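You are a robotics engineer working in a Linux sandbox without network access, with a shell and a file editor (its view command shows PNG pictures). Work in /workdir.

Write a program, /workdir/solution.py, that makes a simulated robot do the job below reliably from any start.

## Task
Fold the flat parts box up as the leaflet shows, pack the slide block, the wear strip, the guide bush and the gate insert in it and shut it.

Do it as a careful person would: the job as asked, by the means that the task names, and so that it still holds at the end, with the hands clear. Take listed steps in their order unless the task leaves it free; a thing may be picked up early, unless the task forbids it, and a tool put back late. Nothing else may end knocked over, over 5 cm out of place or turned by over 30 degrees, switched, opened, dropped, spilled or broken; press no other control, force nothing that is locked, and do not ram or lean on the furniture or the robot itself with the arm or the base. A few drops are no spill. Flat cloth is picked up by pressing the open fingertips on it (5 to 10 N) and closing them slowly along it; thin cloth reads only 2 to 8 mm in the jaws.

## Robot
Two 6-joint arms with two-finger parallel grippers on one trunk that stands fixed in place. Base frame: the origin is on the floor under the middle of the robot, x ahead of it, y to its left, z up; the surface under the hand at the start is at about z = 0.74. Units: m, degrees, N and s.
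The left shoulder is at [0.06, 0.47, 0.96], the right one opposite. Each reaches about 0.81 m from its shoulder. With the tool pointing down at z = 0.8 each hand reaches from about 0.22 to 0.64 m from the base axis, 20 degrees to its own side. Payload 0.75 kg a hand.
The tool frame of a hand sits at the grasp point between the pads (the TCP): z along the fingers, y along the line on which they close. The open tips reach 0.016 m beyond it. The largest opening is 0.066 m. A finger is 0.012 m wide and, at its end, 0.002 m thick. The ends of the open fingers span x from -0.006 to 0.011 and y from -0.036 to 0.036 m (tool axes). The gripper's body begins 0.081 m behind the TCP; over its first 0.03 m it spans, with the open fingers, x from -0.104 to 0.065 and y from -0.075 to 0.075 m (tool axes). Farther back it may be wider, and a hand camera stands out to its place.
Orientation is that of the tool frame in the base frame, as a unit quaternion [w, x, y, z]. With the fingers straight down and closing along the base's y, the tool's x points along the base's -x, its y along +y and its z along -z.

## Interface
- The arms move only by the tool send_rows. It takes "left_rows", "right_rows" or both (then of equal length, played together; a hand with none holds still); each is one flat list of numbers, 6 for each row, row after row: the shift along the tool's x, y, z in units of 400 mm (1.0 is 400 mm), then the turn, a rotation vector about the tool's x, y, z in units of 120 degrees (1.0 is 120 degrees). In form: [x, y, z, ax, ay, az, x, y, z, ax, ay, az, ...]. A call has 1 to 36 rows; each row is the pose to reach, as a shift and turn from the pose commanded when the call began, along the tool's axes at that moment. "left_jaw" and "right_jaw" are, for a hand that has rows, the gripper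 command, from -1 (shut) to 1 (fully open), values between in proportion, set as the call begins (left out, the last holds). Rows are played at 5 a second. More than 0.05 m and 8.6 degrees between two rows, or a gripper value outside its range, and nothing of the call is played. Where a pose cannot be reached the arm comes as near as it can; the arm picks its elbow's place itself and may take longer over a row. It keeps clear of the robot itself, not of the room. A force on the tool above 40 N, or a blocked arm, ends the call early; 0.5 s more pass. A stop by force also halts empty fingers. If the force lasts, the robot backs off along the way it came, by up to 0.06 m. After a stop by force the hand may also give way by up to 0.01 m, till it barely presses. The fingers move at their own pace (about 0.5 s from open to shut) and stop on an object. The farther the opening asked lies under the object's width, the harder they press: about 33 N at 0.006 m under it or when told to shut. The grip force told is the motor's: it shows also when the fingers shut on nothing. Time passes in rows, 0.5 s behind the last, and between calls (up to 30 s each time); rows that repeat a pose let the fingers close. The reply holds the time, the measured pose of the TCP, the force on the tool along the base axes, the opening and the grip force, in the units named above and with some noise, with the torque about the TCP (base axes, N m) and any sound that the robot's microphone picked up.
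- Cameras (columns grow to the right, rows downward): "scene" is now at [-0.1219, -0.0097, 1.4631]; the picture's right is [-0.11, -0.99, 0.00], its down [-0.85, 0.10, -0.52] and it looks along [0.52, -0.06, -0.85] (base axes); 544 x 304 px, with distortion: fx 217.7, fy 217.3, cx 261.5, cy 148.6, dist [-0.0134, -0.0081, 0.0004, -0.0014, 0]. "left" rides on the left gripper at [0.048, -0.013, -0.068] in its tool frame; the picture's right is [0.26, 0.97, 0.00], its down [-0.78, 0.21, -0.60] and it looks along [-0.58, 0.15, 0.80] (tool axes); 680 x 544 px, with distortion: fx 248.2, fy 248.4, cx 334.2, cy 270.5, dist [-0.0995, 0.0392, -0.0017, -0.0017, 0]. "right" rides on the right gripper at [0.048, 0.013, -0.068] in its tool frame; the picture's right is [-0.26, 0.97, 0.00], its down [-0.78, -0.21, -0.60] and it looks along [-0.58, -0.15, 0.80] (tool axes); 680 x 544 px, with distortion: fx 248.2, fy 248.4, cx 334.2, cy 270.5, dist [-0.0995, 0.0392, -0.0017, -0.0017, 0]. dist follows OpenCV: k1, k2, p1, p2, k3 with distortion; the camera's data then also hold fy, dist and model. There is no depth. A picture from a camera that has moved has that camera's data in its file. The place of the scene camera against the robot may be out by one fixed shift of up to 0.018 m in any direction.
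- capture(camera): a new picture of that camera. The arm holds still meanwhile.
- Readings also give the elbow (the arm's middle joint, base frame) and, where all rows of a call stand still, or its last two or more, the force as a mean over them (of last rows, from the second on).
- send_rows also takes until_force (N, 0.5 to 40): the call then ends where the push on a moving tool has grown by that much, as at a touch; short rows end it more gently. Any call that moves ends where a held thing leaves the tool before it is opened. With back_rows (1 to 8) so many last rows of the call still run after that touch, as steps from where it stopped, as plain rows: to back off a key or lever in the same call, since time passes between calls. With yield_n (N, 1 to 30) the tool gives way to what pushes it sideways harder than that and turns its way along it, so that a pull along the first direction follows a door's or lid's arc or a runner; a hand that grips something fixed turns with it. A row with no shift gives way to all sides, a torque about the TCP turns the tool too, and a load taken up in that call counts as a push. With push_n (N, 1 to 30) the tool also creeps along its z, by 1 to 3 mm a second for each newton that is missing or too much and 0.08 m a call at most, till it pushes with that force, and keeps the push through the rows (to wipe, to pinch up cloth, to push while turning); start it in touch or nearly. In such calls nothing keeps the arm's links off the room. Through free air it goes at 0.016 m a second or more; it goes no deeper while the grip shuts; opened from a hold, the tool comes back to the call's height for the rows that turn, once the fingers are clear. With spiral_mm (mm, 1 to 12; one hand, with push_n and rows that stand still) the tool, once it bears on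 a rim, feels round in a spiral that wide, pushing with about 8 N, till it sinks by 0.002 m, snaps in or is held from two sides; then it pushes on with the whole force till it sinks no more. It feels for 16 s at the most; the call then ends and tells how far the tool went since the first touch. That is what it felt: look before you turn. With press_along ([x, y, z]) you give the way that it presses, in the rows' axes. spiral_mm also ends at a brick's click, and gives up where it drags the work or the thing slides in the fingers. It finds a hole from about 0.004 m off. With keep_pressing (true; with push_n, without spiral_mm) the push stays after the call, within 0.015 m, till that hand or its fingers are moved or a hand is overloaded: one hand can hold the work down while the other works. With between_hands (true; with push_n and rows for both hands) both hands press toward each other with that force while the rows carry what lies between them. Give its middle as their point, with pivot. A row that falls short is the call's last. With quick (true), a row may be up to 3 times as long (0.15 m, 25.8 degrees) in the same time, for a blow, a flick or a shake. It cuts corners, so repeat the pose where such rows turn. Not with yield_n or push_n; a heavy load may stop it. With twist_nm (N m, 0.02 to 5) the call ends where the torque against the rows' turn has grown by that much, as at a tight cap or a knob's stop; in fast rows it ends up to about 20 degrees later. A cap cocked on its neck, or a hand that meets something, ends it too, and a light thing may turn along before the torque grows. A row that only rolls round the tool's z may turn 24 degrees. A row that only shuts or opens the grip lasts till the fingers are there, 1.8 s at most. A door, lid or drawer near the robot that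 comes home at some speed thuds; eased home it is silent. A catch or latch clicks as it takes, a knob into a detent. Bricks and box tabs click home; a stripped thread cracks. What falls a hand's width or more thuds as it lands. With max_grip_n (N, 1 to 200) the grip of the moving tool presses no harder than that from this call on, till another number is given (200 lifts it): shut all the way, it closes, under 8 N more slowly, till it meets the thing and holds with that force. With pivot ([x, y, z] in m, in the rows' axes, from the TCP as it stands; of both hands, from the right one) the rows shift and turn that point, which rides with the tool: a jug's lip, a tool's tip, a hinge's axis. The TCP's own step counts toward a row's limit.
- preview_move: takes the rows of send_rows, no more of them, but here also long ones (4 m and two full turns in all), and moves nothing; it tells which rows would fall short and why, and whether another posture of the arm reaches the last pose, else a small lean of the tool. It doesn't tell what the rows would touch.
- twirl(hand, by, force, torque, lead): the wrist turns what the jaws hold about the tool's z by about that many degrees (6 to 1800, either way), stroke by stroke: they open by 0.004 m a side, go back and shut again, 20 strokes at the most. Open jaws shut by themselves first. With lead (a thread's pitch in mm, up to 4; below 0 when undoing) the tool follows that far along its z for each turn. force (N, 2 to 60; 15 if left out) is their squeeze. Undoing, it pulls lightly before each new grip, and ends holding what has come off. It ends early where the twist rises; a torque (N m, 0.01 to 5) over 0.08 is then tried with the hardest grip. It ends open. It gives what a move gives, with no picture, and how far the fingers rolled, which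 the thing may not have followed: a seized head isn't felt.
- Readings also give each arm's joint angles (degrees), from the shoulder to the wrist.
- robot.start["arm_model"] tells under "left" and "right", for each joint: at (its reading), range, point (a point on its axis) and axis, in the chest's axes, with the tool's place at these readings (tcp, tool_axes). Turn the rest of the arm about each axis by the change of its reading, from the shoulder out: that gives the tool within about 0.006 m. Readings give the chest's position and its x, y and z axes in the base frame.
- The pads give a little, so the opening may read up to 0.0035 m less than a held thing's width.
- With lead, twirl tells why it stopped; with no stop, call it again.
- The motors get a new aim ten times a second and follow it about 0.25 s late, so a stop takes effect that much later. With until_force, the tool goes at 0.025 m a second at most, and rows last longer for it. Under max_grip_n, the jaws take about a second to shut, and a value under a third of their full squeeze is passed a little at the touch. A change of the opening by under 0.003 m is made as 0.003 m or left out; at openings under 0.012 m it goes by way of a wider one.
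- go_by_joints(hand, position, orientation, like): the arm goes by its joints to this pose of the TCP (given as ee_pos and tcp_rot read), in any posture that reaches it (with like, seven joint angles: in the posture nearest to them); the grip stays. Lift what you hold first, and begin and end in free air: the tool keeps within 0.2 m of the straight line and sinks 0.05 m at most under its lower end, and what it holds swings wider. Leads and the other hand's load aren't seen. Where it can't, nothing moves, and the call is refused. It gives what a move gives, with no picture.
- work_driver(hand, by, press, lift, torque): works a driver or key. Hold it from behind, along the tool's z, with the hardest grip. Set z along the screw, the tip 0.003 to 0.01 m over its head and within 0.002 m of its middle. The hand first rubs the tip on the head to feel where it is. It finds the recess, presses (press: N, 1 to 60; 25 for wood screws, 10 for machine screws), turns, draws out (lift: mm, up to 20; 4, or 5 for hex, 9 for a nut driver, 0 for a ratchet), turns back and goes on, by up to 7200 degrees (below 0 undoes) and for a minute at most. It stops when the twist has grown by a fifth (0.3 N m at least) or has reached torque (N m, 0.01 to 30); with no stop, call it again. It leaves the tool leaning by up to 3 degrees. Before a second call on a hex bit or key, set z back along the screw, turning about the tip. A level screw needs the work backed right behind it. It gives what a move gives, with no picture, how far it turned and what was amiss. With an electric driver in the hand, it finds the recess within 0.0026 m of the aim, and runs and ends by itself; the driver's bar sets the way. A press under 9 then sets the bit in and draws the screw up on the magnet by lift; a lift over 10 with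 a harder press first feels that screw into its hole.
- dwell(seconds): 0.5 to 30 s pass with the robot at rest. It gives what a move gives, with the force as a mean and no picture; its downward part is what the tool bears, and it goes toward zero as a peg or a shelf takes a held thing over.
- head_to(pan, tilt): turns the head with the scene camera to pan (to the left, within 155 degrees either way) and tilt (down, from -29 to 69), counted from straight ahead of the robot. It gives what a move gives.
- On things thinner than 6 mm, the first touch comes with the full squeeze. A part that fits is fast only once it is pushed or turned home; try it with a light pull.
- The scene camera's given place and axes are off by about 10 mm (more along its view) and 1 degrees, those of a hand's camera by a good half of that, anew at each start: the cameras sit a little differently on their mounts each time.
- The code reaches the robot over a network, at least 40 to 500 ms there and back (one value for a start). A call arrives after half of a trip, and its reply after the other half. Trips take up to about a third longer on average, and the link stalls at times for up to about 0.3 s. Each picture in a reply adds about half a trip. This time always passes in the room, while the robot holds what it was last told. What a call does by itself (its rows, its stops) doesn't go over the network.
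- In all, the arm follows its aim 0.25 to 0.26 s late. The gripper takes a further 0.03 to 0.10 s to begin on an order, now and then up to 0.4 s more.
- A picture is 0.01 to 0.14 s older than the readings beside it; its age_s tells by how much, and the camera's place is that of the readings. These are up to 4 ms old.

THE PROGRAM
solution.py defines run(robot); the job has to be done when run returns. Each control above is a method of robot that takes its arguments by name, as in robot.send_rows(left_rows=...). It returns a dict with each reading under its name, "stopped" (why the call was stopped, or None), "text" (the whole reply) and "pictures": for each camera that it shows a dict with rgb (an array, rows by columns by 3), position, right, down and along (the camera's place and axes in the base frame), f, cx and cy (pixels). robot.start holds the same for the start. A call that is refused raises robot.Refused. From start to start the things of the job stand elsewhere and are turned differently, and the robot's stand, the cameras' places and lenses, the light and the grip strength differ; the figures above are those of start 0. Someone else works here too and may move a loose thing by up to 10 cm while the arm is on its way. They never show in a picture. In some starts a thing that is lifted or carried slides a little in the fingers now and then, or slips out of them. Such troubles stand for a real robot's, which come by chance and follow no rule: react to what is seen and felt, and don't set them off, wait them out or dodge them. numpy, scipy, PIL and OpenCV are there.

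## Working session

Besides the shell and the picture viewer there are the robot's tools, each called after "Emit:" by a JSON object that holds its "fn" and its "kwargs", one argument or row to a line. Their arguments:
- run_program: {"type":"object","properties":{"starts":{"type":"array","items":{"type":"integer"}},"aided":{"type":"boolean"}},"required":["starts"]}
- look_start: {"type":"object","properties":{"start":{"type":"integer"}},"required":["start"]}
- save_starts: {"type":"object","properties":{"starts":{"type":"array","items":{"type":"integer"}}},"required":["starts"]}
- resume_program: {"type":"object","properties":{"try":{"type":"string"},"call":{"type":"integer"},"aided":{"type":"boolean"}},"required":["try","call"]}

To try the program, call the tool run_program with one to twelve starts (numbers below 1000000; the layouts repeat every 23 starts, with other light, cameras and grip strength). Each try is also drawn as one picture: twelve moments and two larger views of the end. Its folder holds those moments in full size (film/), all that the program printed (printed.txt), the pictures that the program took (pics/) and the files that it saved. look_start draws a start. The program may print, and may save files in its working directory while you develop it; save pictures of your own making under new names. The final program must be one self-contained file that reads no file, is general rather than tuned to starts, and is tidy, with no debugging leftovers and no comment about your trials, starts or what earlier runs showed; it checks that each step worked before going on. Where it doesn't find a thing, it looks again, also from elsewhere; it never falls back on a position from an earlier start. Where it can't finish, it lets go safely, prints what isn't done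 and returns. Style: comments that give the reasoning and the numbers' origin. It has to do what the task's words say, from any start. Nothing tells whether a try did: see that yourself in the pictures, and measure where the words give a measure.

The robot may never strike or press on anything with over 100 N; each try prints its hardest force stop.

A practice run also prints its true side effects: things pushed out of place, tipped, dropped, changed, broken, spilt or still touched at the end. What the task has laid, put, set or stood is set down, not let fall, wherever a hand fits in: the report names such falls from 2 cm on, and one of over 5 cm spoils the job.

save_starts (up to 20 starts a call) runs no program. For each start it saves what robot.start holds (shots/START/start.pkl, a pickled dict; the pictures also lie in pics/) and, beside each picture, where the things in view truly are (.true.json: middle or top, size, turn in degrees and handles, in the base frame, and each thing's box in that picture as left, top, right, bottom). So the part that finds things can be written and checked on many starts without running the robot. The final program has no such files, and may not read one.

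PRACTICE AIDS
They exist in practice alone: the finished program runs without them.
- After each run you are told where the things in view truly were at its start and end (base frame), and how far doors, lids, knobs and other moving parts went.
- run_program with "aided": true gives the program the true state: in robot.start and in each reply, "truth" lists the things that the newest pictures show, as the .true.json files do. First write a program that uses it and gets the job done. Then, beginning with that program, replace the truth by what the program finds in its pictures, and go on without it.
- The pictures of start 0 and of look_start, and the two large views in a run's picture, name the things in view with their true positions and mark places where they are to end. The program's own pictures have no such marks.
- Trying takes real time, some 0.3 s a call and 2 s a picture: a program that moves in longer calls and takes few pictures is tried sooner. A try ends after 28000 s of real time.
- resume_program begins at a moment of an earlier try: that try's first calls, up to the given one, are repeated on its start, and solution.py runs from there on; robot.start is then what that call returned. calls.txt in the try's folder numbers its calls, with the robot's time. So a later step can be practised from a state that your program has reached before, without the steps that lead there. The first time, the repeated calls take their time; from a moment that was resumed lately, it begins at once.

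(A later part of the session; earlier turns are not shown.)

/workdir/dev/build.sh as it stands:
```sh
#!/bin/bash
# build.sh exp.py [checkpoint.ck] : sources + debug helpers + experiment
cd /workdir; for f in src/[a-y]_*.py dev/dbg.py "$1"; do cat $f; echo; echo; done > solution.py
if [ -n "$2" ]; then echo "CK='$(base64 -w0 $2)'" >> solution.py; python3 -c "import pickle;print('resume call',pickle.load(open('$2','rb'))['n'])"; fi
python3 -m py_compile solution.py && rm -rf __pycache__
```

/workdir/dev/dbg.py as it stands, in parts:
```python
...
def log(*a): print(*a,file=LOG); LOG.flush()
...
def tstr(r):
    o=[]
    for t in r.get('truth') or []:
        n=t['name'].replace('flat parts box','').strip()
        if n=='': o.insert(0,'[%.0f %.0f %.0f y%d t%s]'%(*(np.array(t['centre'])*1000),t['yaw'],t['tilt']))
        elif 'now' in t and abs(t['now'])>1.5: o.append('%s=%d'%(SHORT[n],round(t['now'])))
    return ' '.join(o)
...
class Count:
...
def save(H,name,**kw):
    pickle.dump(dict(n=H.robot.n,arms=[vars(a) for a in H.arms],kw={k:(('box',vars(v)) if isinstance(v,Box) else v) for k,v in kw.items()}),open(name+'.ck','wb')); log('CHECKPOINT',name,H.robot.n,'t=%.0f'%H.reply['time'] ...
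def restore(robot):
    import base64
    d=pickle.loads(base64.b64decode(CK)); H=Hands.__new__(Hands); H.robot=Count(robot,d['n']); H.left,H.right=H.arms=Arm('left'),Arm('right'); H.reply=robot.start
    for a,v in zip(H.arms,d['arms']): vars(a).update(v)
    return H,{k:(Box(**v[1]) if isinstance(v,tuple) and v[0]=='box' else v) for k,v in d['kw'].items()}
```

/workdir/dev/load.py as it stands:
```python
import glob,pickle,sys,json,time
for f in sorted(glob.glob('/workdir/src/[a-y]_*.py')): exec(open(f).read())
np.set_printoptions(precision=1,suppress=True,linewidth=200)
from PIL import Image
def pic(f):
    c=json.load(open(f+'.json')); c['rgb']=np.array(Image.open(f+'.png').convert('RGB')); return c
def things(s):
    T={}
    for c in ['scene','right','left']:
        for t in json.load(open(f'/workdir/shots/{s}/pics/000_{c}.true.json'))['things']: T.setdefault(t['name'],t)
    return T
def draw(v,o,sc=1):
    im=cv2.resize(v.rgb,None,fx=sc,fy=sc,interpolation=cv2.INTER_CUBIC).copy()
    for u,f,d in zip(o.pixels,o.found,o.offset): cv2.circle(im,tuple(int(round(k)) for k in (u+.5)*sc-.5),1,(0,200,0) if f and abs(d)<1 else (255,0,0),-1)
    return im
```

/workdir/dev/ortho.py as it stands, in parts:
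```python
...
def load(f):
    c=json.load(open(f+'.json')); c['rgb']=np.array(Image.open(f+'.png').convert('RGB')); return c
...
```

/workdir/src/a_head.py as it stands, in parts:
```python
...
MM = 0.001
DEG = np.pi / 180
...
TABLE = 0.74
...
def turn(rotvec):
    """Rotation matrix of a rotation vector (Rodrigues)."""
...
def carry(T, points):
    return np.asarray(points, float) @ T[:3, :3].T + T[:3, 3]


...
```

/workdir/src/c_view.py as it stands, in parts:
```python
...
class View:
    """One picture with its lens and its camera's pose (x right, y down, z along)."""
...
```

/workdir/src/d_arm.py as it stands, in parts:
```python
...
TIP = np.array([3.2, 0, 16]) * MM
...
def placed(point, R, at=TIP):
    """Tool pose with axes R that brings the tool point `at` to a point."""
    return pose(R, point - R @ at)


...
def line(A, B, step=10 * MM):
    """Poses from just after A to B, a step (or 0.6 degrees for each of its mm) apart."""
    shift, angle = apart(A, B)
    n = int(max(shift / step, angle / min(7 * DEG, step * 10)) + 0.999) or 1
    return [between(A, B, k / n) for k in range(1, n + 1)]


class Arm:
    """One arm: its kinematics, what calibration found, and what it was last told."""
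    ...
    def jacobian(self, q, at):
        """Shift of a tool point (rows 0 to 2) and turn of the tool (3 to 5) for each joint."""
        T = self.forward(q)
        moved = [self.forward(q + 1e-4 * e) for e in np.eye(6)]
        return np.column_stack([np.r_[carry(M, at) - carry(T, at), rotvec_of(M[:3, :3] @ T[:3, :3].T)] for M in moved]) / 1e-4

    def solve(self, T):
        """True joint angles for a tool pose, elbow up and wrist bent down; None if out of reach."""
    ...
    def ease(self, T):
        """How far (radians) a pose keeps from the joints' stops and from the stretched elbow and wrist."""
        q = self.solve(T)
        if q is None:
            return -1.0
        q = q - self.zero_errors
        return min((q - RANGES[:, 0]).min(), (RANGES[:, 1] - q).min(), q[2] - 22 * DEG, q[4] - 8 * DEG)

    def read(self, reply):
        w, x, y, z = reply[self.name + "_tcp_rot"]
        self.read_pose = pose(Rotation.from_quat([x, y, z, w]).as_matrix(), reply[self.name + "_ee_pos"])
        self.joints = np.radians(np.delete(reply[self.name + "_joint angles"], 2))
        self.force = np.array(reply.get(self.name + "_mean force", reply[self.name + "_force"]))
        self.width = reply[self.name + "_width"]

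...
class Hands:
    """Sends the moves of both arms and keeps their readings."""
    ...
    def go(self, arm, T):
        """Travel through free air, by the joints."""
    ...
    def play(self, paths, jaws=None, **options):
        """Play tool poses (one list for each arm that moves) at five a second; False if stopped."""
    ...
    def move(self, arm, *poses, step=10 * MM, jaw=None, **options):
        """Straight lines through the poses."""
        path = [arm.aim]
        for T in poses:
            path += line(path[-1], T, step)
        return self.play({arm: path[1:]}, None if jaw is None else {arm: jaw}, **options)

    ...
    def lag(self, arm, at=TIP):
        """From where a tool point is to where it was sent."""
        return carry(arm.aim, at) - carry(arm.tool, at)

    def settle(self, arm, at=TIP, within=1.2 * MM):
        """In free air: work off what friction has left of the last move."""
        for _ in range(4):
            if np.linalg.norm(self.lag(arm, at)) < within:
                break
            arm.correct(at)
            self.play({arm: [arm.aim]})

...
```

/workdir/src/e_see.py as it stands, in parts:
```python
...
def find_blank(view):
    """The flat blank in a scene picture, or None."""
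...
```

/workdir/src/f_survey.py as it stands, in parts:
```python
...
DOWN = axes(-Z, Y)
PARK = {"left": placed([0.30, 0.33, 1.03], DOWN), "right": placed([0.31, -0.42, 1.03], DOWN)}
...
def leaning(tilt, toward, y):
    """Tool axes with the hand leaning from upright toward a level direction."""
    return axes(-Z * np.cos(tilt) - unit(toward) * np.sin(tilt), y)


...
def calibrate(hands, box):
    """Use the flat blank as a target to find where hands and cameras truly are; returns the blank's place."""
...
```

```bash
cd /workdir; cat > /tmp/exp.py <<'E'
def run(robot):
    H=Hands(Count(robot))
    for a in H.arms: H.go(a,PARK[a.name])
    box=find_blank(View(H.robot.capture(camera='scene')['pictures']['scene']))
    box=calibrate(H,box); log(tstr(robot.start)); save(H,'cal',box=box)
    for a,p,R in ((H.right,carry(box.frame,[.03,0,0]),DOWN),(H.right,carry(box.frame,[.03,0,0]),leaning(.5,-Y,X)@turn(Z*np.pi)),(H.left,[.33,-.13,TABLE],leaning(.8,[-.4,.9,0],[.9,.4,0]))):
        if a is H.left: H.go(H.right,PARK['right'])
        p=np.array(p)
        if a.ease(placed(p,R))<0: R=R@turn(Z*np.pi)
        H.go(a,placed(p+Z*.06,R)); log('go',H.lag(a)/MM); H.move(a,placed(p+Z*.012,R),jaw=0); log('move',H.lag(a)/MM); H.settle(a); log('settle',H.lag(a)/MM)
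        z=[]
        for h in (6,3,0,-3,-6):
            H.move(a,placed(p+Z*h*MM,R)); z.append((min(carry(a.tool,TIP+X*s*5*MM)[2] for s in(1,-1))-TABLE)/MM)
        log(a.name,np.array(z),a.force)
        H.move(a,placed(p+Z*.08,R))
E
dev/build.sh /tmp/exp.py; ls shots/0/pics; ls *.png 2>/dev/null
```

```text
000_left.json
000_left.png
000_left.true.json
000_right.json
000_right.png
000_right.true.json
000_scene.json
000_scene.png
000_scene.true.json
```

Emit:
{"fn": "run_program", "kwargs": {
  "starts": [0,14],
  "aided": true
}}

```text
start 0: the program ran to its end; ended at 141 s after 92 calls; force stops 0; side effects: none; picture: runs/016_start0/film.png
truly, at the start (base frame, m): flat parts box middle [0.352, -0.146, 0.741], turned -98.0 degrees; slide block middle [0.473, 0.059, 0.761], turned 160.0 degrees; flat parts box inside top [0.354, -0.146, 0.743], turned -98.0 degrees; wear strip middle [0.417, 0.172, 0.76], turned 160.0 degrees; guide bush middle [0.387, 0.091, 0.761], turned 160.0 degrees; gate insert middle [0.503, 0.14, 0.76], turned 160.0 degrees; flat parts box right side middle [0.336, -0.261, 0.741], turned to 0.0 degrees (shut 90.0, open 0.0); flat parts box back wall middle [0.448, -0.159, 0.741], turned to -0.0 degrees (shut 90.0, open 0.0); flat parts box right back ear middle [0.431, -0.274, 0.741], turned to 0.0 degrees (shut 90.0, open 0.0); flat parts box front wall middle [0.257, -0.132, 0.741], turned to -0.0 degrees (shut 90.0, open 0.0); flat parts box right front ear middle [0.239, -0.247, 0.741], turned to -0.0 degrees (shut 90.0, open 0.0); grey kit board middle [0.449, 0.123, 0.746], turned 160.0 degrees; flat parts box wall top middle [0.23, -0.128, 0.741], turned to -0.0 degrees (shut 90.0, open 0.0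); flat parts box left side middle [0.369, -0.031, 0.741], turned to 0.0 degrees (shut 90.0, open 0.0); flat parts box lid middle [0.538, -0.172, 0.741], turned to 0.0 degrees (shut 90.0, open 0.0); flat parts box right lid wing middle [0.526, -0.277, 0.741], turned to 0.0 degrees (shut 90.0, open 0.0)
truly, at the end (base frame, m): flat parts box middle [0.355, -0.142, 0.741], turned -98.0 degrees; slide block middle [0.473, 0.059, 0.761], turned 160.0 degrees; flat parts box inside top [0.357, -0.143, 0.743], turned -98.0 degrees; wear strip middle [0.417, 0.172, 0.76], turned 160.0 degrees; guide bush middle [0.387, 0.091, 0.761], turned 160.0 degrees; gate insert middle [0.503, 0.14, 0.76], turned 160.0 degrees; flat parts box front wall middle [0.26, -0.129, 0.742], turned to 0.0 degrees (shut 90.0, open 0.0); flat parts box left side middle [0.372, -0.027, 0.742], turned to 0.0 degrees (shut 90.0, open 0.0); flat parts box wall top middle [0.232, -0.125, 0.742], turned to 0.0 degrees (shut 90.0, open 0.0); flat parts box left front ear middle [0.275, -0.014, 0.742], turned to 0.0 degrees (shut 90.0, open 0.0); flat parts box back wall middle [0.451, -0.156, 0.742], turned to 0.0 degrees (shut 90.0, open 0.0); flat parts box inner wall middle [0.205, -0.121, 0.742], turned to 0.0 degrees (shut 90.0, open 0.0); flat parts box right side middle [0.339, -0.257, 0.742], turned to 0.1 degrees (shut 90.0, open 0.0); flat parts box left back ear middle [0.466, -0.041, 0.742], turned to 0.1 degrees (shut 90.0, open 0.0); flat parts box right front ear middle [0.242, -0.243, 0.742], turned to 0.0 degrees (shut 90.0, open 0.0); flat parts box right back ear middle [0.434, -0.271, 0.742], turned to 0.1 degrees (shut 90.0, open 0.0)
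truly, parts that move: flat parts box right side turns from 90 (shut) to 0 (open) degrees: 0 at the start, 0 to 0.1 on the way, 0.1 at the end; flat parts box back wall turns from 90 (shut) to 0 (open) degrees: -0 at the start, -0 to 0.1 on the way, 0 at the end; flat parts box right back ear turns from 90 (shut) to 0 (open) degrees: 0 at the start, 0 to 0.1 on the way, 0.1 at the end; flat parts box front wall turns from 90 (shut) to 0 (open) degrees: -0 at the start, -0 to -0 on the way, 0 at the end; flat parts box right front ear turns from 90 (shut) to 0 (open) degrees: -0 at the start, -0 to -0 on the way, 0 at the end; flat parts box wall top turns from 90 (shut) to 0 (open) degrees: -0 at the start, -0 to -0 on the way, 0 at the end; flat parts box left side turns from 90 (shut) to 0 (open) degrees: 0 at the start, 0 to 0 on the way, 0 at the end; flat parts box lid turns from 90 (shut) to 0 (open) degrees: 0 at the start, 0 to 0 on the way, 0 at the end

start 14: the program ran to its end; ended at 136 s after 86 calls; force stops 0; side effects: none; picture: runs/016_start14/film.png
truly, at the start (base frame, m): flat parts box middle [0.396, -0.147, 0.741], turned -107.0 degrees; slide block middle [0.434, 0.126, 0.761], turned 90.0 degrees; flat parts box inside top [0.398, -0.148, 0.743], turned -107.0 degrees; wear strip middle [0.521, 0.218, 0.76], turned 90.0 degrees; guide bush middle [0.434, 0.218, 0.761], turned 90.0 degrees; gate insert middle [0.521, 0.126, 0.76], turned 90.0 degrees; flat parts box front wall middle [0.304, -0.12, 0.741], turned to -0.0 degrees (shut 90.0, open 0.0); flat parts box wall top middle [0.278, -0.112, 0.741], turned to -0.0 degrees (shut 90.0, open 0.0); flat parts box left front ear middle [0.336, -0.008,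 0.741], turned to -0.0 degrees (shut 90.0, open 0.0); flat parts box inner wall middle [0.251, -0.104, 0.741], turned to 0.0 degrees (shut 90.0, open 0.0); flat parts box left side middle [0.43, -0.036, 0.741], turned to 0.0 degrees (shut 90.0, open 0.0); flat parts box right front ear middle [0.27, -0.231, 0.741], turned to -0.0 degrees (shut 90.0, open 0.0); flat parts box back wall middle [0.489, -0.175, 0.741], turned to -0.0 degrees (shut 90.0, open 0.0); flat parts box right side middle [0.363, -0.259, 0.741], turned to 0.0 degrees (shut 90.0, open 0.0); flat parts box left back ear middle [0.521, -0.064, 0.741], turned to 0.0 degrees (shut 90.0, open 0.0); flat parts box right back ear middle [0.455, -0.286, 0.741], turned to 0.0 degrees (shut 90.0, open 0.0)
truly, at the end (base frame, m): flat parts box middle [0.399, -0.145, 0.742], turned -107.0 degrees; slide block middle [0.434, 0.126, 0.761], turned 90.0 degrees; flat parts box inside top [0.4, -0.145, 0.743], turned -107.0 degrees; wear strip middle [0.521, 0.218, 0.76], turned 90.0 degrees; guide bush middle [0.434, 0.218, 0.761], turned 90.0 degrees; gate insert middle [0.521, 0.126, 0.76], turned 90.0 degrees; flat parts box front wall middle [0.307, -0.117, 0.742], turned to 0.0 degrees (shut 90.0, open 0.0); flat parts box wall top middle [0.28, -0.109, 0.742], turned to 0.0 degrees (shut 90.0, open 0.0); flat parts box inner wall middle [0.254, -0.101, 0.742], turned to -0.0 degrees (shut 90.0, open 0.0); flat parts box left front ear middle [0.339, -0.006, 0.742], turned to 0.0 degrees (shut 90.0, open 0.0); flat parts box right front ear middle [0.272, -0.228, 0.742], turned to 0.0 degrees (shut 90.0, open 0.0); flat parts box left side middle [0.432, -0.033, 0.742], turned to 0.0 degrees (shut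 90.0, open 0.0); flat parts box right side middle [0.365, -0.256, 0.742], turned to 0.0 degrees (shut 90.0, open 0.0); flat parts box back wall middle [0.491, -0.172, 0.742], turned to 0.0 degrees (shut 90.0, open 0.0); flat parts box left back ear middle [0.524, -0.061, 0.742], turned to 0.0 degrees (shut 90.0, open 0.0); flat parts box right back ear middle [0.457, -0.283, 0.742], turned to 0.0 degrees (shut 90.0, open 0.0)
truly, parts that move: flat parts box front wall turns from 90 (shut) to 0 (open) degrees: -0 at the start, -0 to -0 on the way, 0 at the end; flat parts box wall top turns from 90 (shut) to 0 (open) degrees: -0 at the start, -0 to -0 on the way, 0 at the end; flat parts box left front ear turns from 90 (shut) to 0 (open) degrees: -0 at the start, -0 to -0 on the way, 0 at the end; flat parts box inner wall turns from 90 (shut) to 0 (open) degrees: 0 at the start, 0 to 0 on the way, -0 at the end; flat parts box left side turns from 90 (shut) to 0 (open) degrees: 0 at the start, 0 to 0 on the way, 0 at the end; flat parts box right front ear turns from 90 (shut) to 0 (open) degrees: -0 at the start, -0 to -0 on the way, 0 at the end; flat parts box back wall turns from 90 (shut) to 0 (open) degrees: -0 at the start, -0 to -0 on the way, 0 at the end; flat parts box right side turns from 90 (shut) to 0 (open) degrees: 0 at the start, 0 to 0 on the way, 0 at the end
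```

View /workdir/start0/pics/000_scene.png

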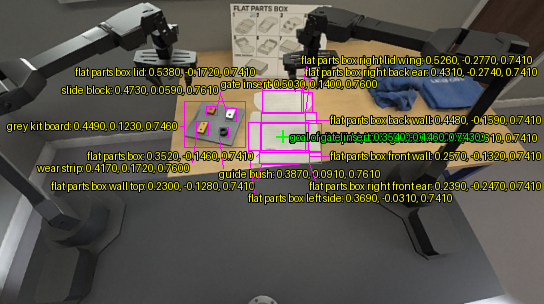

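```bash
cd /workdir; cat runs/016_start0/log.txt runs/016_start14/log.txt; python3 - <<'E'
import json
for s in (0,14):
    for t in json.load(open(f'/workdir/shots/{s}/pics/000_scene.true.json'))['things']:
        if t['name']=='flat parts box': print(t)
E
```

```text
right fit 0.91 [24.7 -8.3 -8.2] [ 48.9  28.2  69.6   0.   81.9 138.8]
right fit 1.00 [2.4 2.7 2. ] [ 30.1  14.4 105.6  29.1  48.4 130.3]
right fit 0.98 [ 3.7 -4.3  0.1] [ 52.6   1.4 132.4 -22.9  22.5  69.4]
right fit 1.00 [-0.2 -1.1  0.2] [  59.4   27.7   86.1  -27.3   66.5 -108.3]
right fit 0.97 [-0.3 -0.4  0. ] [  30.6    7.9  118.2   21.9   31.4 -136.4]
right fit 0.92 [ 0.4 -0.6  0.1] [  23.9   43.6   62.8   19.5   87.1 -102.4]
right fit 0.98 [-2.  -0.1  1.5] [ 21.6  59.4  38.8  35.4 107.5 105. ]
right fit 0.94 [1.3 0.5 0.2] [ 65.6  58.8  41.7 -36.7 104.6 -79.2]
right fit 0.88 [ 0.2  0.2 -0.1] [ -2.5  25.6 110.5  62.2  65.3 138. ]
right zero [ 0.  -0.  -0.   0.3  1.7  0.5] mount [-5.  -3.4  5.9] [-0.1  0.4  0.6] finger px 0.16 box 346.3 -145.5 -97.97
left fit 0.99 [-13.3  -7.2  -8.8] [ 54.5  51.   42.9  23.2  76.  110.7]
left fit 0.92 [ 3.  -0.2 -3. ] [ 58.3  36.6  70.   21.   50.4 114.1]
left fit 0.92 [ 1.2  2.7 -1.1] [ 51.2  27.7 100.2  69.   26.3  66.9]
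left fit 0.95 [-1.8 -3.9  2.3] [ 53.   31.5  84.3  25.5  42.9 -21.5]
left fit 0.94 [-0.3 -0.1  0.7] [ 47.5  43.3  61.9  30.3  65.9 -22.9]
left fit 0.96 [-1.2 -1.2  2. ] [  60.6   36.5   70.3    3.8   46.1 -121. ]
left fit 0.94 [0.1 1.4 0.3] [  46.4   58.3   32.9   28.6   78.9 -103.1]
left fit 0.99 [-3.2  0.9  0.3] [33.7 45.8 63.9 62.3 72.8 93.4]
left fit 0.91 [-1.1 -2.   0.3] [ 29.8  40.1  87.5  65.8  66.6 -32.1]
left zero [ 1.3  0.5 -0.3 -4.6  2.   0.2] mount [ 1.6 -1.2 -1.1] [-0.7  0.2 -0.5] finger px 0.18 box 345.5 -143.9 -98.00
[352 -146 741 y-98 t0]
CHECKPOINT cal 59 t=95
go [ 0.9 -0.1 -0.4]
move [ 0.3 -0.  -1.7]
settle [0.1 0.8 0.8]
right [5.7 2.8 2.6 2.6 2.4] [ -9.1 -11.   25.8]
go [-1.4 -0.6 -0.9]
move [-0.9  1.2 -1. ]
settle [-0.3  0.5  0.7]
right [4.  3.2 2.8 2.6 2.8] [-11.  -11.8  29.6]
go [ 0.7  1.2 -3.8]
move [ 3.9  4.  -4.9]
settle [ 0.1 -0.2  0.6]
left [3.3 3.3 3.1 2.9 2.8] [-3.7  5.1 10.6]
right fit 0.88 [24.3 -6.3  2.9] [ 43.8  33.4  60.7   0.   85.4 133.9]
right fit 0.98 [-2.2 -6.9  2.5] [ 25.3  20.9  96.6  27.6  53.9 128.3]
right fit 0.97 [ 2.4 -0.   1.2] [ 43.8   4.4 128.2 -14.1  22.8  55.5]
right fit 0.95 [-2.  -1.3 -1.6] [  23.5   12.1  114.5   25.7   35.9 -111. ]
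right fit 0.99 [ 0.5 -0.2  0.4] [  18.4   39.3   70.    24.9   77.7 -134.9]
right fit 0.86 [ 0.5  1.1 -0.2] [ 46.9  54.   37.6 -17.2 106.9 -44.5]
right fit 0.90 [2.6 2.1 0.6] [  67.4   38.4   82.9  -46.6   73.3 -112. ]
right fit 0.99 [-1.1 -1.1 -1.6] [ 4.  46.4 62.8 48.4 99.  79. ]
right fit 0.95 [-0.1  0.  -1.1] [ -7.9  21.1 125.4  63.5  65.7 -51.5]
right zero [-0.   0.3 -0.5 -0.4 -0.3 -1.9] mount [ 1.4 -2.5 -6.4] [-0.3 -1.  -0.4] finger px 0.18 box 400.2 -148.9 -106.73
left fit 0.95 [5.5 8.2 4.4] [  66.1   41.8   60.   -17.    58.3 -110.1]
left fit 0.90 [ 3.2 -3.2  1.1] [ 57.7  29.9  87.6  -0.1  38.4 -32.4]
left fit 0.93 [ 3.9  0.2 -2. ] [47.8 45.3 59.6 23.1 69.8  8.9]
left fit 0.90 [-0.2  1.7 -2.1] [ 44.4  57.5  36.7  22.8  80.4 -80.6]
left fit 0.93 [-1.5 -0.9 -2.5] [ 27.7  44.   80.4  56.8  73.  -31.4]
left fit 0.95 [-0.6  2.3 -1.8] [47.3 30.2 94.9 58.2 33.9 90. ]
left fit 0.91 [-0.9  3.6 -1.3] [ 55.4  40.7  62.6  15.4  57.1 136.7]
left fit 1.00 [-2.2 -0.3  1.3] [ 50.9  54.2  37.3  22.3  80.2 106.5]
left fit 0.98 [-1.4  1.9 -1.9] [ 31.3  58.6  40.7  53.8  83.8 126.1]
left zero [-0.6 -0.1 -0.2  1.5  0.1  1.7] mount [-1.6  3.5 -4.8] [0.1 0.3 0.6] finger px 0.21 box 398.9 -148.2 -106.33
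[396 -147 741 y-107 t0]
CHECKPOINT cal 59 t=95
go [-0.2  0.5 -1.1]
move [-0.3 -0.3 -1.1]
settle [-0.3 -0.3 -1.1]
right [6.1 2.6 2.5 2.4 2.4] [-9.8 -8.3 23.1]
go [-0.1 -1.2 -0.9]
move [1.6 1.8 0.7]
settle [0.  0.6 0.9]
right [3.  2.9 2.5 2.4 2.3] [-10.2  -9.5  23.9]
go [ 0.9  1.2 -3.8]
move [-0.2  0.8 -3.2]
settle [-0.2  0.6 -0.8]
left [2.2 1.4 1.3 1.5 1.2] [-4.1  7.9 10.3]
{'name': 'flat parts box', 'centre': [0.352, -0.146, 0.741], 'size': [0.183, 0.143, 0.003], 'yaw': -98.0, 'tilt': 0, 'foot_top_z': [0.74, 0.743], 'box': [260, 122, 308, 152]}
{'name': 'flat parts box', 'centre': [0.396, -0.147, 0.741], 'size': [0.183, 0.143, 0.003], 'yaw': -107.0, 'tilt': 0, 'foot_top_z': [0.74, 0.743], 'box': [226, 118, 275, 149]}
```

```bash
cd /workdir; ls runs/016_start0 runs/016_start0/pics | head -40; sed -n 58,66p runs/016_start0/calls.txt | cut -c1-600
```

```text
runs/016_start0:
cal.ck
calls.txt
film
film.png
log.txt
pics
printed.txt
solution.py

runs/016_start0/pics:
000_left.json
000_left.png
000_right.json
000_right.png
000_scene.json
000_scene.png
003_scene.json
003_scene.png
006_right.json
006_right.png
010_right.json
010_right.png
014_right.json
014_right.png
018_right.json
018_right.png
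021_right.json
021_right.png
025_right.json
025_right.png
029_right.json
029_right.png
033_right.json
033_right.png
037_right.json
037_right.png
042_left.json
042_left.png
046_left.json
58 90.6 s capture
59 95.3 s go_by_joints
60 97.1 s go_by_joints
61 98.8 s send_rows
62 99.9 s send_rows
63 100.9 s send_rows
64 101.8 s send_rows
65 102.8 s send_rows
66 103.7 s send_rows
```

```bash
cd /workdir; cat > /tmp/exp.py <<'E'
def run(robot):
    H,kw=restore(robot); box=kw['box']; D=[]
    def rec(a): D.append((a.name,a.told.copy(),a.read_pose.copy(),a.joints.copy(),{k:v for k,v in H.reply.items() if k.startswith(a.name)}))
    rng=np.random.default_rng(0)
    for a,p,R in ((H.right,[.33,-.40,TABLE],DOWN),(H.right,[.33,-.40,TABLE],leaning(.6,-Y,X)),(H.left,[.27,.16,TABLE],leaning(.6,[-.4,.9,0],[.9,.4,0]))):
        p=np.array(p)
        if a.ease(placed(p,R))<0.1: R=R@turn(Z*np.pi)
        H.go(a,placed(p+Z*.06,R)); rec(a); H.move(a,placed(p+Z*.012,R),jaw=0); rec(a); H.settle(a); rec(a)
        for k in range(12):
            d=np.r_[rng.normal(size=2)*3,-rng.uniform(3,7)]*MM
            T=placed(p+d,turn(rng.normal(size=3)*1.5*DEG)@R)
            H.play({a:[T,T,T]}); rec(a)
        H.move(a,placed(p+Z*.08,R)); rec(a)
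    log(H.reply['text'])
    pickle.dump(D,open('stiff.pkl','wb'))
E
dev/build.sh /tmp/exp.py runs/016_start0/cal.ck
```

```text
resume call 59
```

Emit:
{"fn": "resume_program", "kwargs": {
  "try": "016_start0",
  "call": 59,
  "aided": true
}}

```text
start 0: the program ran to its end; ended at 166 s after 48 calls; force stops 9, the hardest at 54 N; side effects: none; picture: runs/017_start0/film.png
truly, at the start (base frame, m): flat parts box middle [0.352, -0.146, 0.741], turned -98.0 degrees; slide block middle [0.473, 0.059, 0.761], turned 160.0 degrees; flat parts box inside top [0.354, -0.146, 0.743], turned -98.0 degrees; wear strip middle [0.417, 0.172, 0.76], turned 160.0 degrees; guide bush middle [0.387, 0.091, 0.761], turned 160.0 degrees; gate insert middle [0.503, 0.14, 0.76], turned 160.0 degrees; flat parts box right side middle [0.336, -0.261, 0.741], turned to 0.0 degrees (shut 90.0, open 0.0); flat parts box back wall middle [0.448, -0.159, 0.741], turned to -0.0 degrees (shut 90.0, open 0.0); flat parts box right back ear middle [0.431, -0.274, 0.741], turned to 0.0 degrees (shut 90.0, open 0.0); flat parts box front wall middle [0.257, -0.132, 0.741], turned to -0.0 degrees (shut 90.0, open 0.0); flat parts box right front ear middle [0.239, -0.247, 0.741], turned to -0.0 degrees (shut 90.0, open 0.0); grey kit board middle [0.449, 0.123, 0.746], turned 160.0 degrees; flat parts box wall top middle [0.23, -0.128, 0.741], turned to -0.0 degrees (shut 90.0, open 0.0); flat parts box left side middle [0.369, -0.031, 0.741], turned to 0.0 degrees (shut 90.0, open 0.0); flat parts box lid middle [0.538, -0.172, 0.741], turned to 0.0 degrees (shut 90.0, open 0.0); flat parts box right lid wing middle [0.526, -0.277, 0.741], turned to 0.0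 degrees (shut 90.0, open 0.0)
truly, at the end (base frame, m): flat parts box middle [0.352, -0.146, 0.741], turned -98.0 degrees; slide block middle [0.473, 0.059, 0.761], turned 160.0 degrees; flat parts box inside top [0.354, -0.146, 0.743], turned -98.0 degrees; wear strip middle [0.417, 0.172, 0.76], turned 160.0 degrees; guide bush middle [0.387, 0.091, 0.761], turned 160.0 degrees; gate insert middle [0.503, 0.14, 0.76], turned 160.0 degrees; flat parts box right side middle [0.336, -0.261, 0.741], turned to 0.0 degrees (shut 90.0, open 0.0); flat parts box right back ear middle [0.431, -0.274, 0.741], turned to 0.0 degrees (shut 90.0, open 0.0); grey kit board middle [0.449, 0.123, 0.746], turned 160.0 degrees; flat parts box left front ear middle [0.272, -0.017, 0.741], turned to -0.0 degrees (shut 90.0, open 0.0); flat parts box right front ear middle [0.239, -0.247, 0.741], turned to -0.0 degrees (shut 90.0, open 0.0); flat parts box left side middle [0.369, -0.031, 0.741], turned to 0.0 degrees (shut 90.0, open 0.0); flat parts box right lid wing middle [0.526, -0.277, 0.741], turned to 0.0 degrees (shut 90.0, open 0.0); flat parts box back wall middle [0.448, -0.159, 0.741], turned to -0.0 degrees (shut 90.0, open 0.0); flat parts box left back ear middle [0.464, -0.045, 0.741], turned to 0.0 degrees (shut 90.0, open 0.0); flat parts box front wall middle [0.257, -0.132, 0.741], turned to -0.0 degrees (shut 90.0, open 0.0)
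truly, parts that move: flat parts box right side turns from 90 (shut) to 0 (open) degrees: 0 at the start, 0 to 0 on the way, 0 at the end; flat parts box back wall turns from 90 (shut) to 0 (open) degrees: -0 at the start, -0 to -0 on the way, -0 at the end; flat parts box right back ear turns from 90 (shut) to 0 (open) degrees: 0 at the start, 0 to 0 on the way, 0 at the end; flat parts box front wall turns from 90 (shut) to 0 (open) degrees: -0 at the start, -0 to -0 on the way, -0 at the end; flat parts box right front ear turns from 90 (shut) to 0 (open) degrees: -0 at the start, -0 to -0 on the way, -0 at the end; flat parts box wall top turns from 90 (shut) to 0 (open) degrees: -0 at the start, -0 to -0 on the way, -0 at the end; flat parts box left side turns from 90 (shut) to 0 (open) degrees: 0 at the start, 0 to 0 on the way, 0 at the end; flat parts box lid turns from 90 (shut) to 0 (open) degrees: 0 at the start, 0 to 0 on the way, 0 at the end
```

```bash
cd /workdir; cat runs/017_start0/log.txt; python3 - <<'E'
exec(open('dev/load.py').read())
D=pickle.load(open('runs/017_start0/stiff.pkl','rb'))
np.set_printoptions(precision=2,suppress=True,linewidth=200)
print(D[3][4].keys())
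A=[];B=[]
for name,told,rp,q,r in D:
    a=Arm(name); qc=a.solve(told); qa=a.solve(rp)
    J=a.jacobian(qa,np.zeros(3))
    F=np.r_[r.get(name+'_mean force',r[name+'_force']),r[name+'_torque']]
    tau=-J.T@F
    print(name[0],(qc-qa)/DEG,tau,F[:3])
    A.append(qc-qa);B.append(tau)
A=np.array(A);B=np.array(B)
for i in range(6): print(i,np.polyfit(A[:,i],B[:,i],1),np.corrcoef(A[:,i],B[:,i])[0,1])
E
```

```text
time: 166.0
left_ee_pos: [0.2827, 0.1723, 0.8433]
left_tcp_rot: [0.265, 0.472, 0.825, -0.159]
left_force: [2.9, -1.2, -2.7]
left_torque: [-0.21, 0.19, -0.08]
left_width: 0.0
left_grasp_force: 0.0
left_joint angles: [49.8, 5.3, 0.0, 140.5, 101.1, 6.4, -109.0]
left_elbow: [0.1161, 0.4031, 1.2529]
right_ee_pos: [0.3348, -0.4169, 0.8322]
right_tcp_rot: [-0.185, 0.672, 0.686, 0.21]
right_force: [-0.4, 0.4, 0.8]
right_torque: [-0.06, -0.02, -0.04]
right_width: 0.0
right_grasp_force: 0.0
right_joint angles: [-11.3, 8.7, 0.0, 136.7, 44.4, 49.6, 43.4]
right_elbow: [0.162, -0.49, 1.2481]
left joints allow a turn about the tool's z of: [70.0, -290.0]
chest position: [-0.0, 0.0, 0.9598]
chest axes: [[1.0, 0.0, 0.0], [0.0, 1.0, 0.0], [0.0, 0.0, 1.0]]
head pan, tilt: [-6.5, 58.5]
stops so far: 9, the hardest at 54 N
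dict_keys(['right_ee_pos', 'right_tcp_rot', 'right_force', 'right_mean force', 'right_torque', 'right_width', 'right_grasp_force', 'right_joint angles', 'right_elbow', "right joints allow a turn about the tool's z of"])
r [ 0.21 -0.03  0.04  0.01 -0.21 -0.  ] [ 0.39  1.06  0.97  0.15  0.15 -0.01] [ 1.1 -1.1  3.4]
r [ 0.12  0.23 -0.01 -0.16 -0.42  0.35] [-0.13  1.67  1.86  0.09  0.37  0.09] [3.  0.9 4.7]
r [ 0.12  0.23 -0.01 -0.16 -0.42  0.35] [-0.13  1.67  1.86  0.09  0.37  0.09] [3.  0.9 4.7]
r [-0.1   0.64  0.21  0.45 -1.21 -0.77] [-0.04  4.96  1.4  -0.11 -0.87 -0.07] [-1.61  0.   20.91]
r [0. 0. 0. 0. 0. 0.] [ 0.6   5.3  -4.63  0.2  -3.92  0.07] [-17.51  -6.72  32.82]
r [ 0.36  1.14  0.41  1.17 -0.12 -0.13] [ 0.54  7.12  2.63  0.47 -0.7   0.24] [-0.33 -2.78 28.39]
r [ 0.44  0.63 -1.06  0.86 -0.06 -0.83] [ 0.96  1.87 -4.76  0.54 -2.81  0.16] [-13.82  -7.37  17.39]
r [0. 0. 0. 0. 0. 0.] [ 0.41  4.96 -5.36  0.1  -4.02  0.03] [-19.49  -6.44  32.17]
r [ 0.11  0.65  0.38  0.15 -0.54  0.03] [-0.04  4.47  2.07  0.08 -0.33  0.07] [ 0.69  0.04 17.12]
r [ 0.06  1.22  0.09  0.45 -0.97 -1.01] [ 0.27  7.23  0.96  0.06 -1.49  0.01] [-5.28 -2.36 32.35]
r [ 0.46  1.18 -1.19 -0.07 -0.63 -0.27] [ 0.61  3.97 -4.92  0.04 -3.63 -0.13] [-17.2   -6.    26.32]
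r [ 0.39  0.8  -0.64  0.25 -1.67  0.19] [ 0.39  5.12 -2.19  0.06 -2.87 -0.01] [-10.67  -3.99  28.04]
r [-0.02 -0.38  0.22  0.95 -0.45 -0.81] [0.17 0.72 1.69 0.22 0.47 0.14] [ 4.21 -0.06  0.87]
r [-0.5   0.75 -0.58  0.17  0.41 -0.46] [-0.51  0.97 -2.04 -0.32 -1.11 -0.09] [-7.31  0.3   7.54]
r [ 0.62  1.12 -1.08  0.2  -0.83 -0.4 ] [ 0.79  3.31 -4.95 -0.05 -3.44 -0.13] [-16.33  -6.52  23.51]
r [-0.19 -0.61 -0.71  0.22  0.58 -0.32] [-0.23 -1.66 -1.22 -0.03  0.16  0.04] [-0.3  0.6 -6.5]
r [ 0.03 -0.33  0.28  0.41  0.02  0.36] [ 0.03  1.06  1.15 -0.25  0.24  0.05] [1.6 0.3 2.5]
r [ 0.05 -0.19 -0.34  0.49 -0.13 -0.48] [-0.4   0.15 -1.93  0.47 -1.25  0.08] [-4.9 -0.1  5. ]
r [ 0.14 -0.11  0.1  -0.19 -0.11  0.65] [ 0.1   1.51  1.3  -0.32 -0.43  0.06] [ 2.4 -0.5  4.7]
r [0. 0. 0. 0. 0. 0.] [-0.28  4.19 -2.22  0.26 -3.38  0.02] [-8.45 -1.05 23.99]
r [0. 0. 0. 0. 0. 0.] [ 1.58  7.13 -1.24  0.26 -3.29 -0.05] [-9.53 -7.29 34.68]
r [-0.07  1.69 -0.76  0.34 -1.52 -0.67] [-0.13  5.74 -3.89  0.4  -4.62 -0.17] [-14.05  -1.6   33.96]
r [ 0.79  0.42 -0.26  1.   -0.06 -0.09] [ 2.15  2.97 -0.24  0.69 -0.72  0.12] [ -4.31 -10.11  14.82]
r [ 1.03  0.79 -0.57  1.21 -1.07  0.38] [ 2.02  4.69 -2.14  1.03 -2.16  0.09] [-10.5  -11.03  27.04]
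r [-0.17  0.52 -0.56  0.07  0.51  0.34] [-0.3   0.04 -2.67  0.51 -1.05 -0.03] [-7.2  -0.05  5.36]
r [-0.1   1.65  0.65 -0.28 -0.34  0.08] [ 0.42  6.16  2.55 -0.8  -1.91  0.05] [ 1.74 -1.48 22.16]
r [ 0.09  1.62 -0.03 -0.25 -0.84 -0.06] [-0.37  6.   -1.31 -0.35 -3.5  -0.15] [-8.11  0.52 28.76]
r [ 0.57  1.78  0.33  0.43 -1.44  0.45] [ 1.09  8.01 -0.06  0.04 -3.66  0.07] [-6.81 -6.23 36.17]
r [-0.58 -0.17  0.3  -0.16 -0.49  0.29] [-0.68  0.36  0.86 -0.63 -0.35 -0.09] [ 2.66  3.44 -0.17]
r [-0.73  1.37 -0.03 -0.5  -0.37  0.06] [-0.99  3.67 -0.62 -0.62 -2.42 -0.14] [-3.77  3.87 17.13]
r [ 0.92  0.22 -0.68  1.07 -1.24  0.14] [ 1.58  3.   -3.41  1.04 -2.42 -0.06] [-12.04  -8.55  21.12]
r [-0.39 -0.57 -0.19  0.14  0.7   0.19] [ 0.23 -0.86  0.78 -0.16  1.18 -0.04] [ 3.7  0.5 -5.9]
l [ 0.13 -0.08 -0.04 -0.77 -0.2   0.35] [-0.04  0.26  0.26 -0.1  -0.32 -0.1 ] [ 0.  -0.1  0.2]
l [ 0.06  0.1  -0.53  0.15  0.76 -0.05] [ 0.24  1.01 -0.89  0.08  0.36  0.08] [-1.7  3.6  5.6]
l [ 0.06  0.1  -0.53  0.15  0.76 -0.05] [ 0.24  1.01 -0.89  0.08  0.36  0.08] [-1.7  3.6  5.6]
l [-0.14  0.84 -0.66  1.6   0.7  -1.77] [-0.41  4.28 -2.9   0.32  0.28  0.08] [-9.11 10.72 20.82]
l [ 0.55  1.05 -0.96  1.52  0.81 -0.82] [ 0.2   6.28 -4.66  0.35  0.6   0.12] [-12.58  18.28  30.87]
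l [0. 0. 0. 0. 0. 0.] [ 0.2  -0.03 -0.29 -0.   -0.06  0.01] [-0.2  1.4 -0.2]
l [0. 0. 0. 0. 0. 0.] [ 0.19  1.88  1.8  -0.02 -0.58  0.08] [ 2.2 -1.8  4.4]
l [-0.16  0.66 -1.11 -2.04 -0.94  1.63] [-0.24  3.99 -2.86  0.11  0.21 -0.03] [-9.02 11.3  18.51]
l [-0.45  0.92 -0.13 -0.4  -0.37 -0.83] [-0.54  5.09  1.13 -0.08 -1.1  -0.17] [-3.82  1.91 16.91]
l [0. 0. 0. 0. 0. 0.] [ 0.37  7.77 -5.41  0.21  0.24 -0.  ] [-15.35  22.7   36.17]
l [ 0.11  1.14 -1.12 -0.15 -0.07 -0.16] [-0.19  4.19 -4.62  0.23  0.63 -0.08] [-12.05  14.81  22.93]
l [0. 0. 0. 0. 0. 0.] [-0.46  1.04  0.76 -0.04 -0.32 -0.08] [-0.6 -1.8  3. ]
l [0. 0. 0. 0. 0. 0.] [-0.69  5.63 -4.93  0.39  0.1  -0.02] [-15.11  17.13  27.53]
l [0. 0. 0. 0. 0. 0.] [ 0.94  5.83 -5.2  -0.08  0.79 -0.12] [-12.33  20.62  28.93]
l [-0.08  0.58 -0.22 -0.11  0.53 -0.1 ] [-0.12  1.17 -1.5   0.03  0.34 -0.08] [-3.95  4.15  7.01]
l [ 0.26 -0.76 -0.52 -5.17 -0.51  5.14] [ 0.52 -0.64  0.42 -0.12  0.05 -0.09] [ 2.9 -1.2 -2.7]
0 [84.73  0.09] 0.7731209958020311
1 [144.17   2.15] 0.6303625966007984
2 [199.67  -0.41] 0.6409870919763567
3 [8.27 0.08] 0.3933381645380794
4 [76.66 -0.76] 0.5174825819265912
5 [-0.84  0.  ] -0.13935453611078347
```

```bash
cd /workdir
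python3 - <<'E'
exec(open('dev/load.py').read())
S=900
im=np.full((S,1200,3),255,np.uint8)
def px(p): return (int(600-p[1]*1000),int(850-p[0]*1000))
for x in np.arange(0,.9,.1): cv2.line(im,px((x,.6)),px((x,-.6)),(220,220,220)); cv2.putText(im,'%.1f'%x,px((x,.59)),0,.5,(0,0,0))
for y in np.arange(-.6,.61,.1): cv2.line(im,px((0,y)),px((.85,y)),(220,220,220)); cv2.putText(im,'%.1f'%y,px((.0,y)),0,.5,(0,0,0))
names=set()
for s in range(23):
    T=things(s); names|=set(T)
    b=T['grey kit board']; R=turn(Z*b['yaw']*DEG)
    C=[np.array(b['centre'])+R@[i*b['size'][0]/2,j*b['size'][1]/2,0] for i,j in((1,1),(1,-1),(-1,-1),(-1,1))]
    cv2.polylines(im,[np.array([px(c) for c in C])],True,(120,120,120))
    c=min(C,key=lambda c:c[1]); cv2.putText(im,str(s),px(c),0,.45,(200,0,0))
    f=T['flat parts box']; cv2.arrowedLine(im,px(f['centre']),px(np.array(f['centre'])+turn(Z*f['yaw']*DEG)@Y*.05),(0,0,200)); cv2.putText(im,str(s),px(f['centre']),0,.45,(0,0,200))
    for n in ('slide block','wear strip','guide bush','gate insert'):
        if n in T: cv2.circle(im,px(T[n]['centre']),3,(0,160,0),-1)
for r in (.6,.715,.765):
    cv2.circle(im,px((.06,.47)),int(r*1000),(255,150,0)); 
cv2.circle(im,px((.06,-.47)),600,(0,150,255))
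Image.fromarray(im).save('/tmp/a.png'); print(names)
E
```

```text
Traceback (most recent call last):
  File "<stdin>", line 10, in <module>
KeyError: 'grey kit board'
```

View /tmp/a.png

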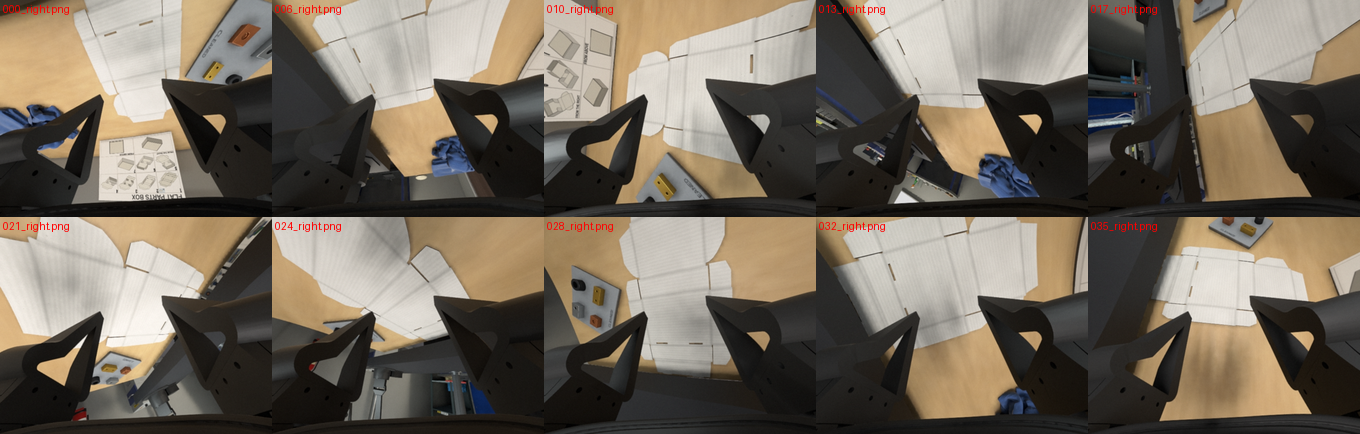

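View /workdir/runs/016_start0/film.png

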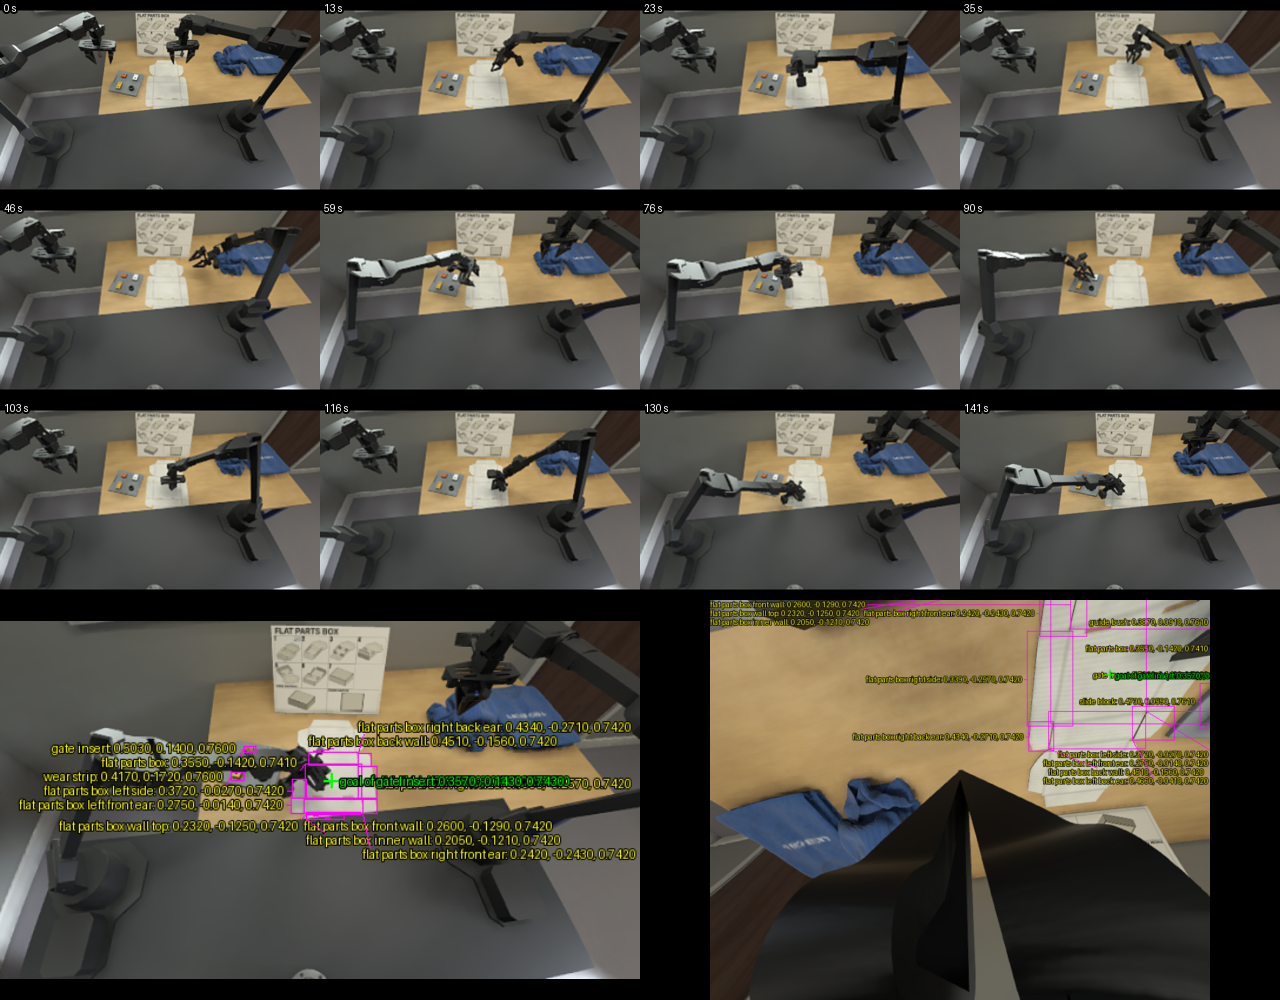

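```bash
cd /workdir; cat > /tmp/plot.py <<'E'
exec(open('dev/load.py').read())
S=760
im=np.full((S,1200,3),255,np.uint8)
def px(p): return (int(600-p[1]*1000),int(740-p[0]*1000))
for x in np.arange(0,.8,.1): cv2.line(im,px((x,.6)),px((x,-.6)),(220,220,220)); cv2.putText(im,'%.1f'%x,px((x,.59)),0,.5,(0,0,0))
for y in np.arange(-.6,.61,.1): cv2.line(im,px((0,y)),px((.85,y)),(220,220,220)); cv2.putText(im,'%.1f'%y,px((.0,y)),0,.5,(0,0,0))
names=set()
for s in range(23):
    T=things(s); names|=set(T)
    if 'grey kit board' in T:
        b=T['grey kit board']; R=turn(Z*b['yaw']*DEG)
        C=[np.array(b['centre'])+R@[i*b['size'][0]/2,j*b['size'][1]/2,0] for i,j in((1,1),(1,-1),(-1,-1),(-1,1))]
        cv2.polylines(im,[np.array([px(c) for c in C])],True,(120,120,120))
        c=min(C,key=lambda c:c[1]); cv2.putText(im,str(s),px(c),0,.45,(200,0,0))
    else: print('no board',s)
    f=T['flat parts box']; cv2.arrowedLine(im,px(f['centre']),px(np.array(f['centre'])+turn(Z*f['yaw']*DEG)@Y*.05),(0,0,200)); cv2.putText(im,str(s),px(f['centre']),0,.45,(0,0,200))
    for n in ('slide block','wear strip','guide bush','gate insert'):
        if n in T: cv2.circle(im,px(T[n]['centre']),3,(0,160,0),-1)
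for r in (.6,.715,.765):
    cv2.circle(im,px((.06,.47)),int(r*1000),(255,150,0)); 
cv2.circle(im,px((.06,-.47)),600,(0,150,255))
Image.fromarray(im).save('/tmp/a.png'); print([n for n in names if 'flat' not in n])
E
python3 /tmp/plot.py
```

```text
no board 9
no board 10
no board 11
no board 14
no board 18
no board 20
['grey kit board', 'gate insert', 'wear strip', 'slide block', 'guide bush']
```

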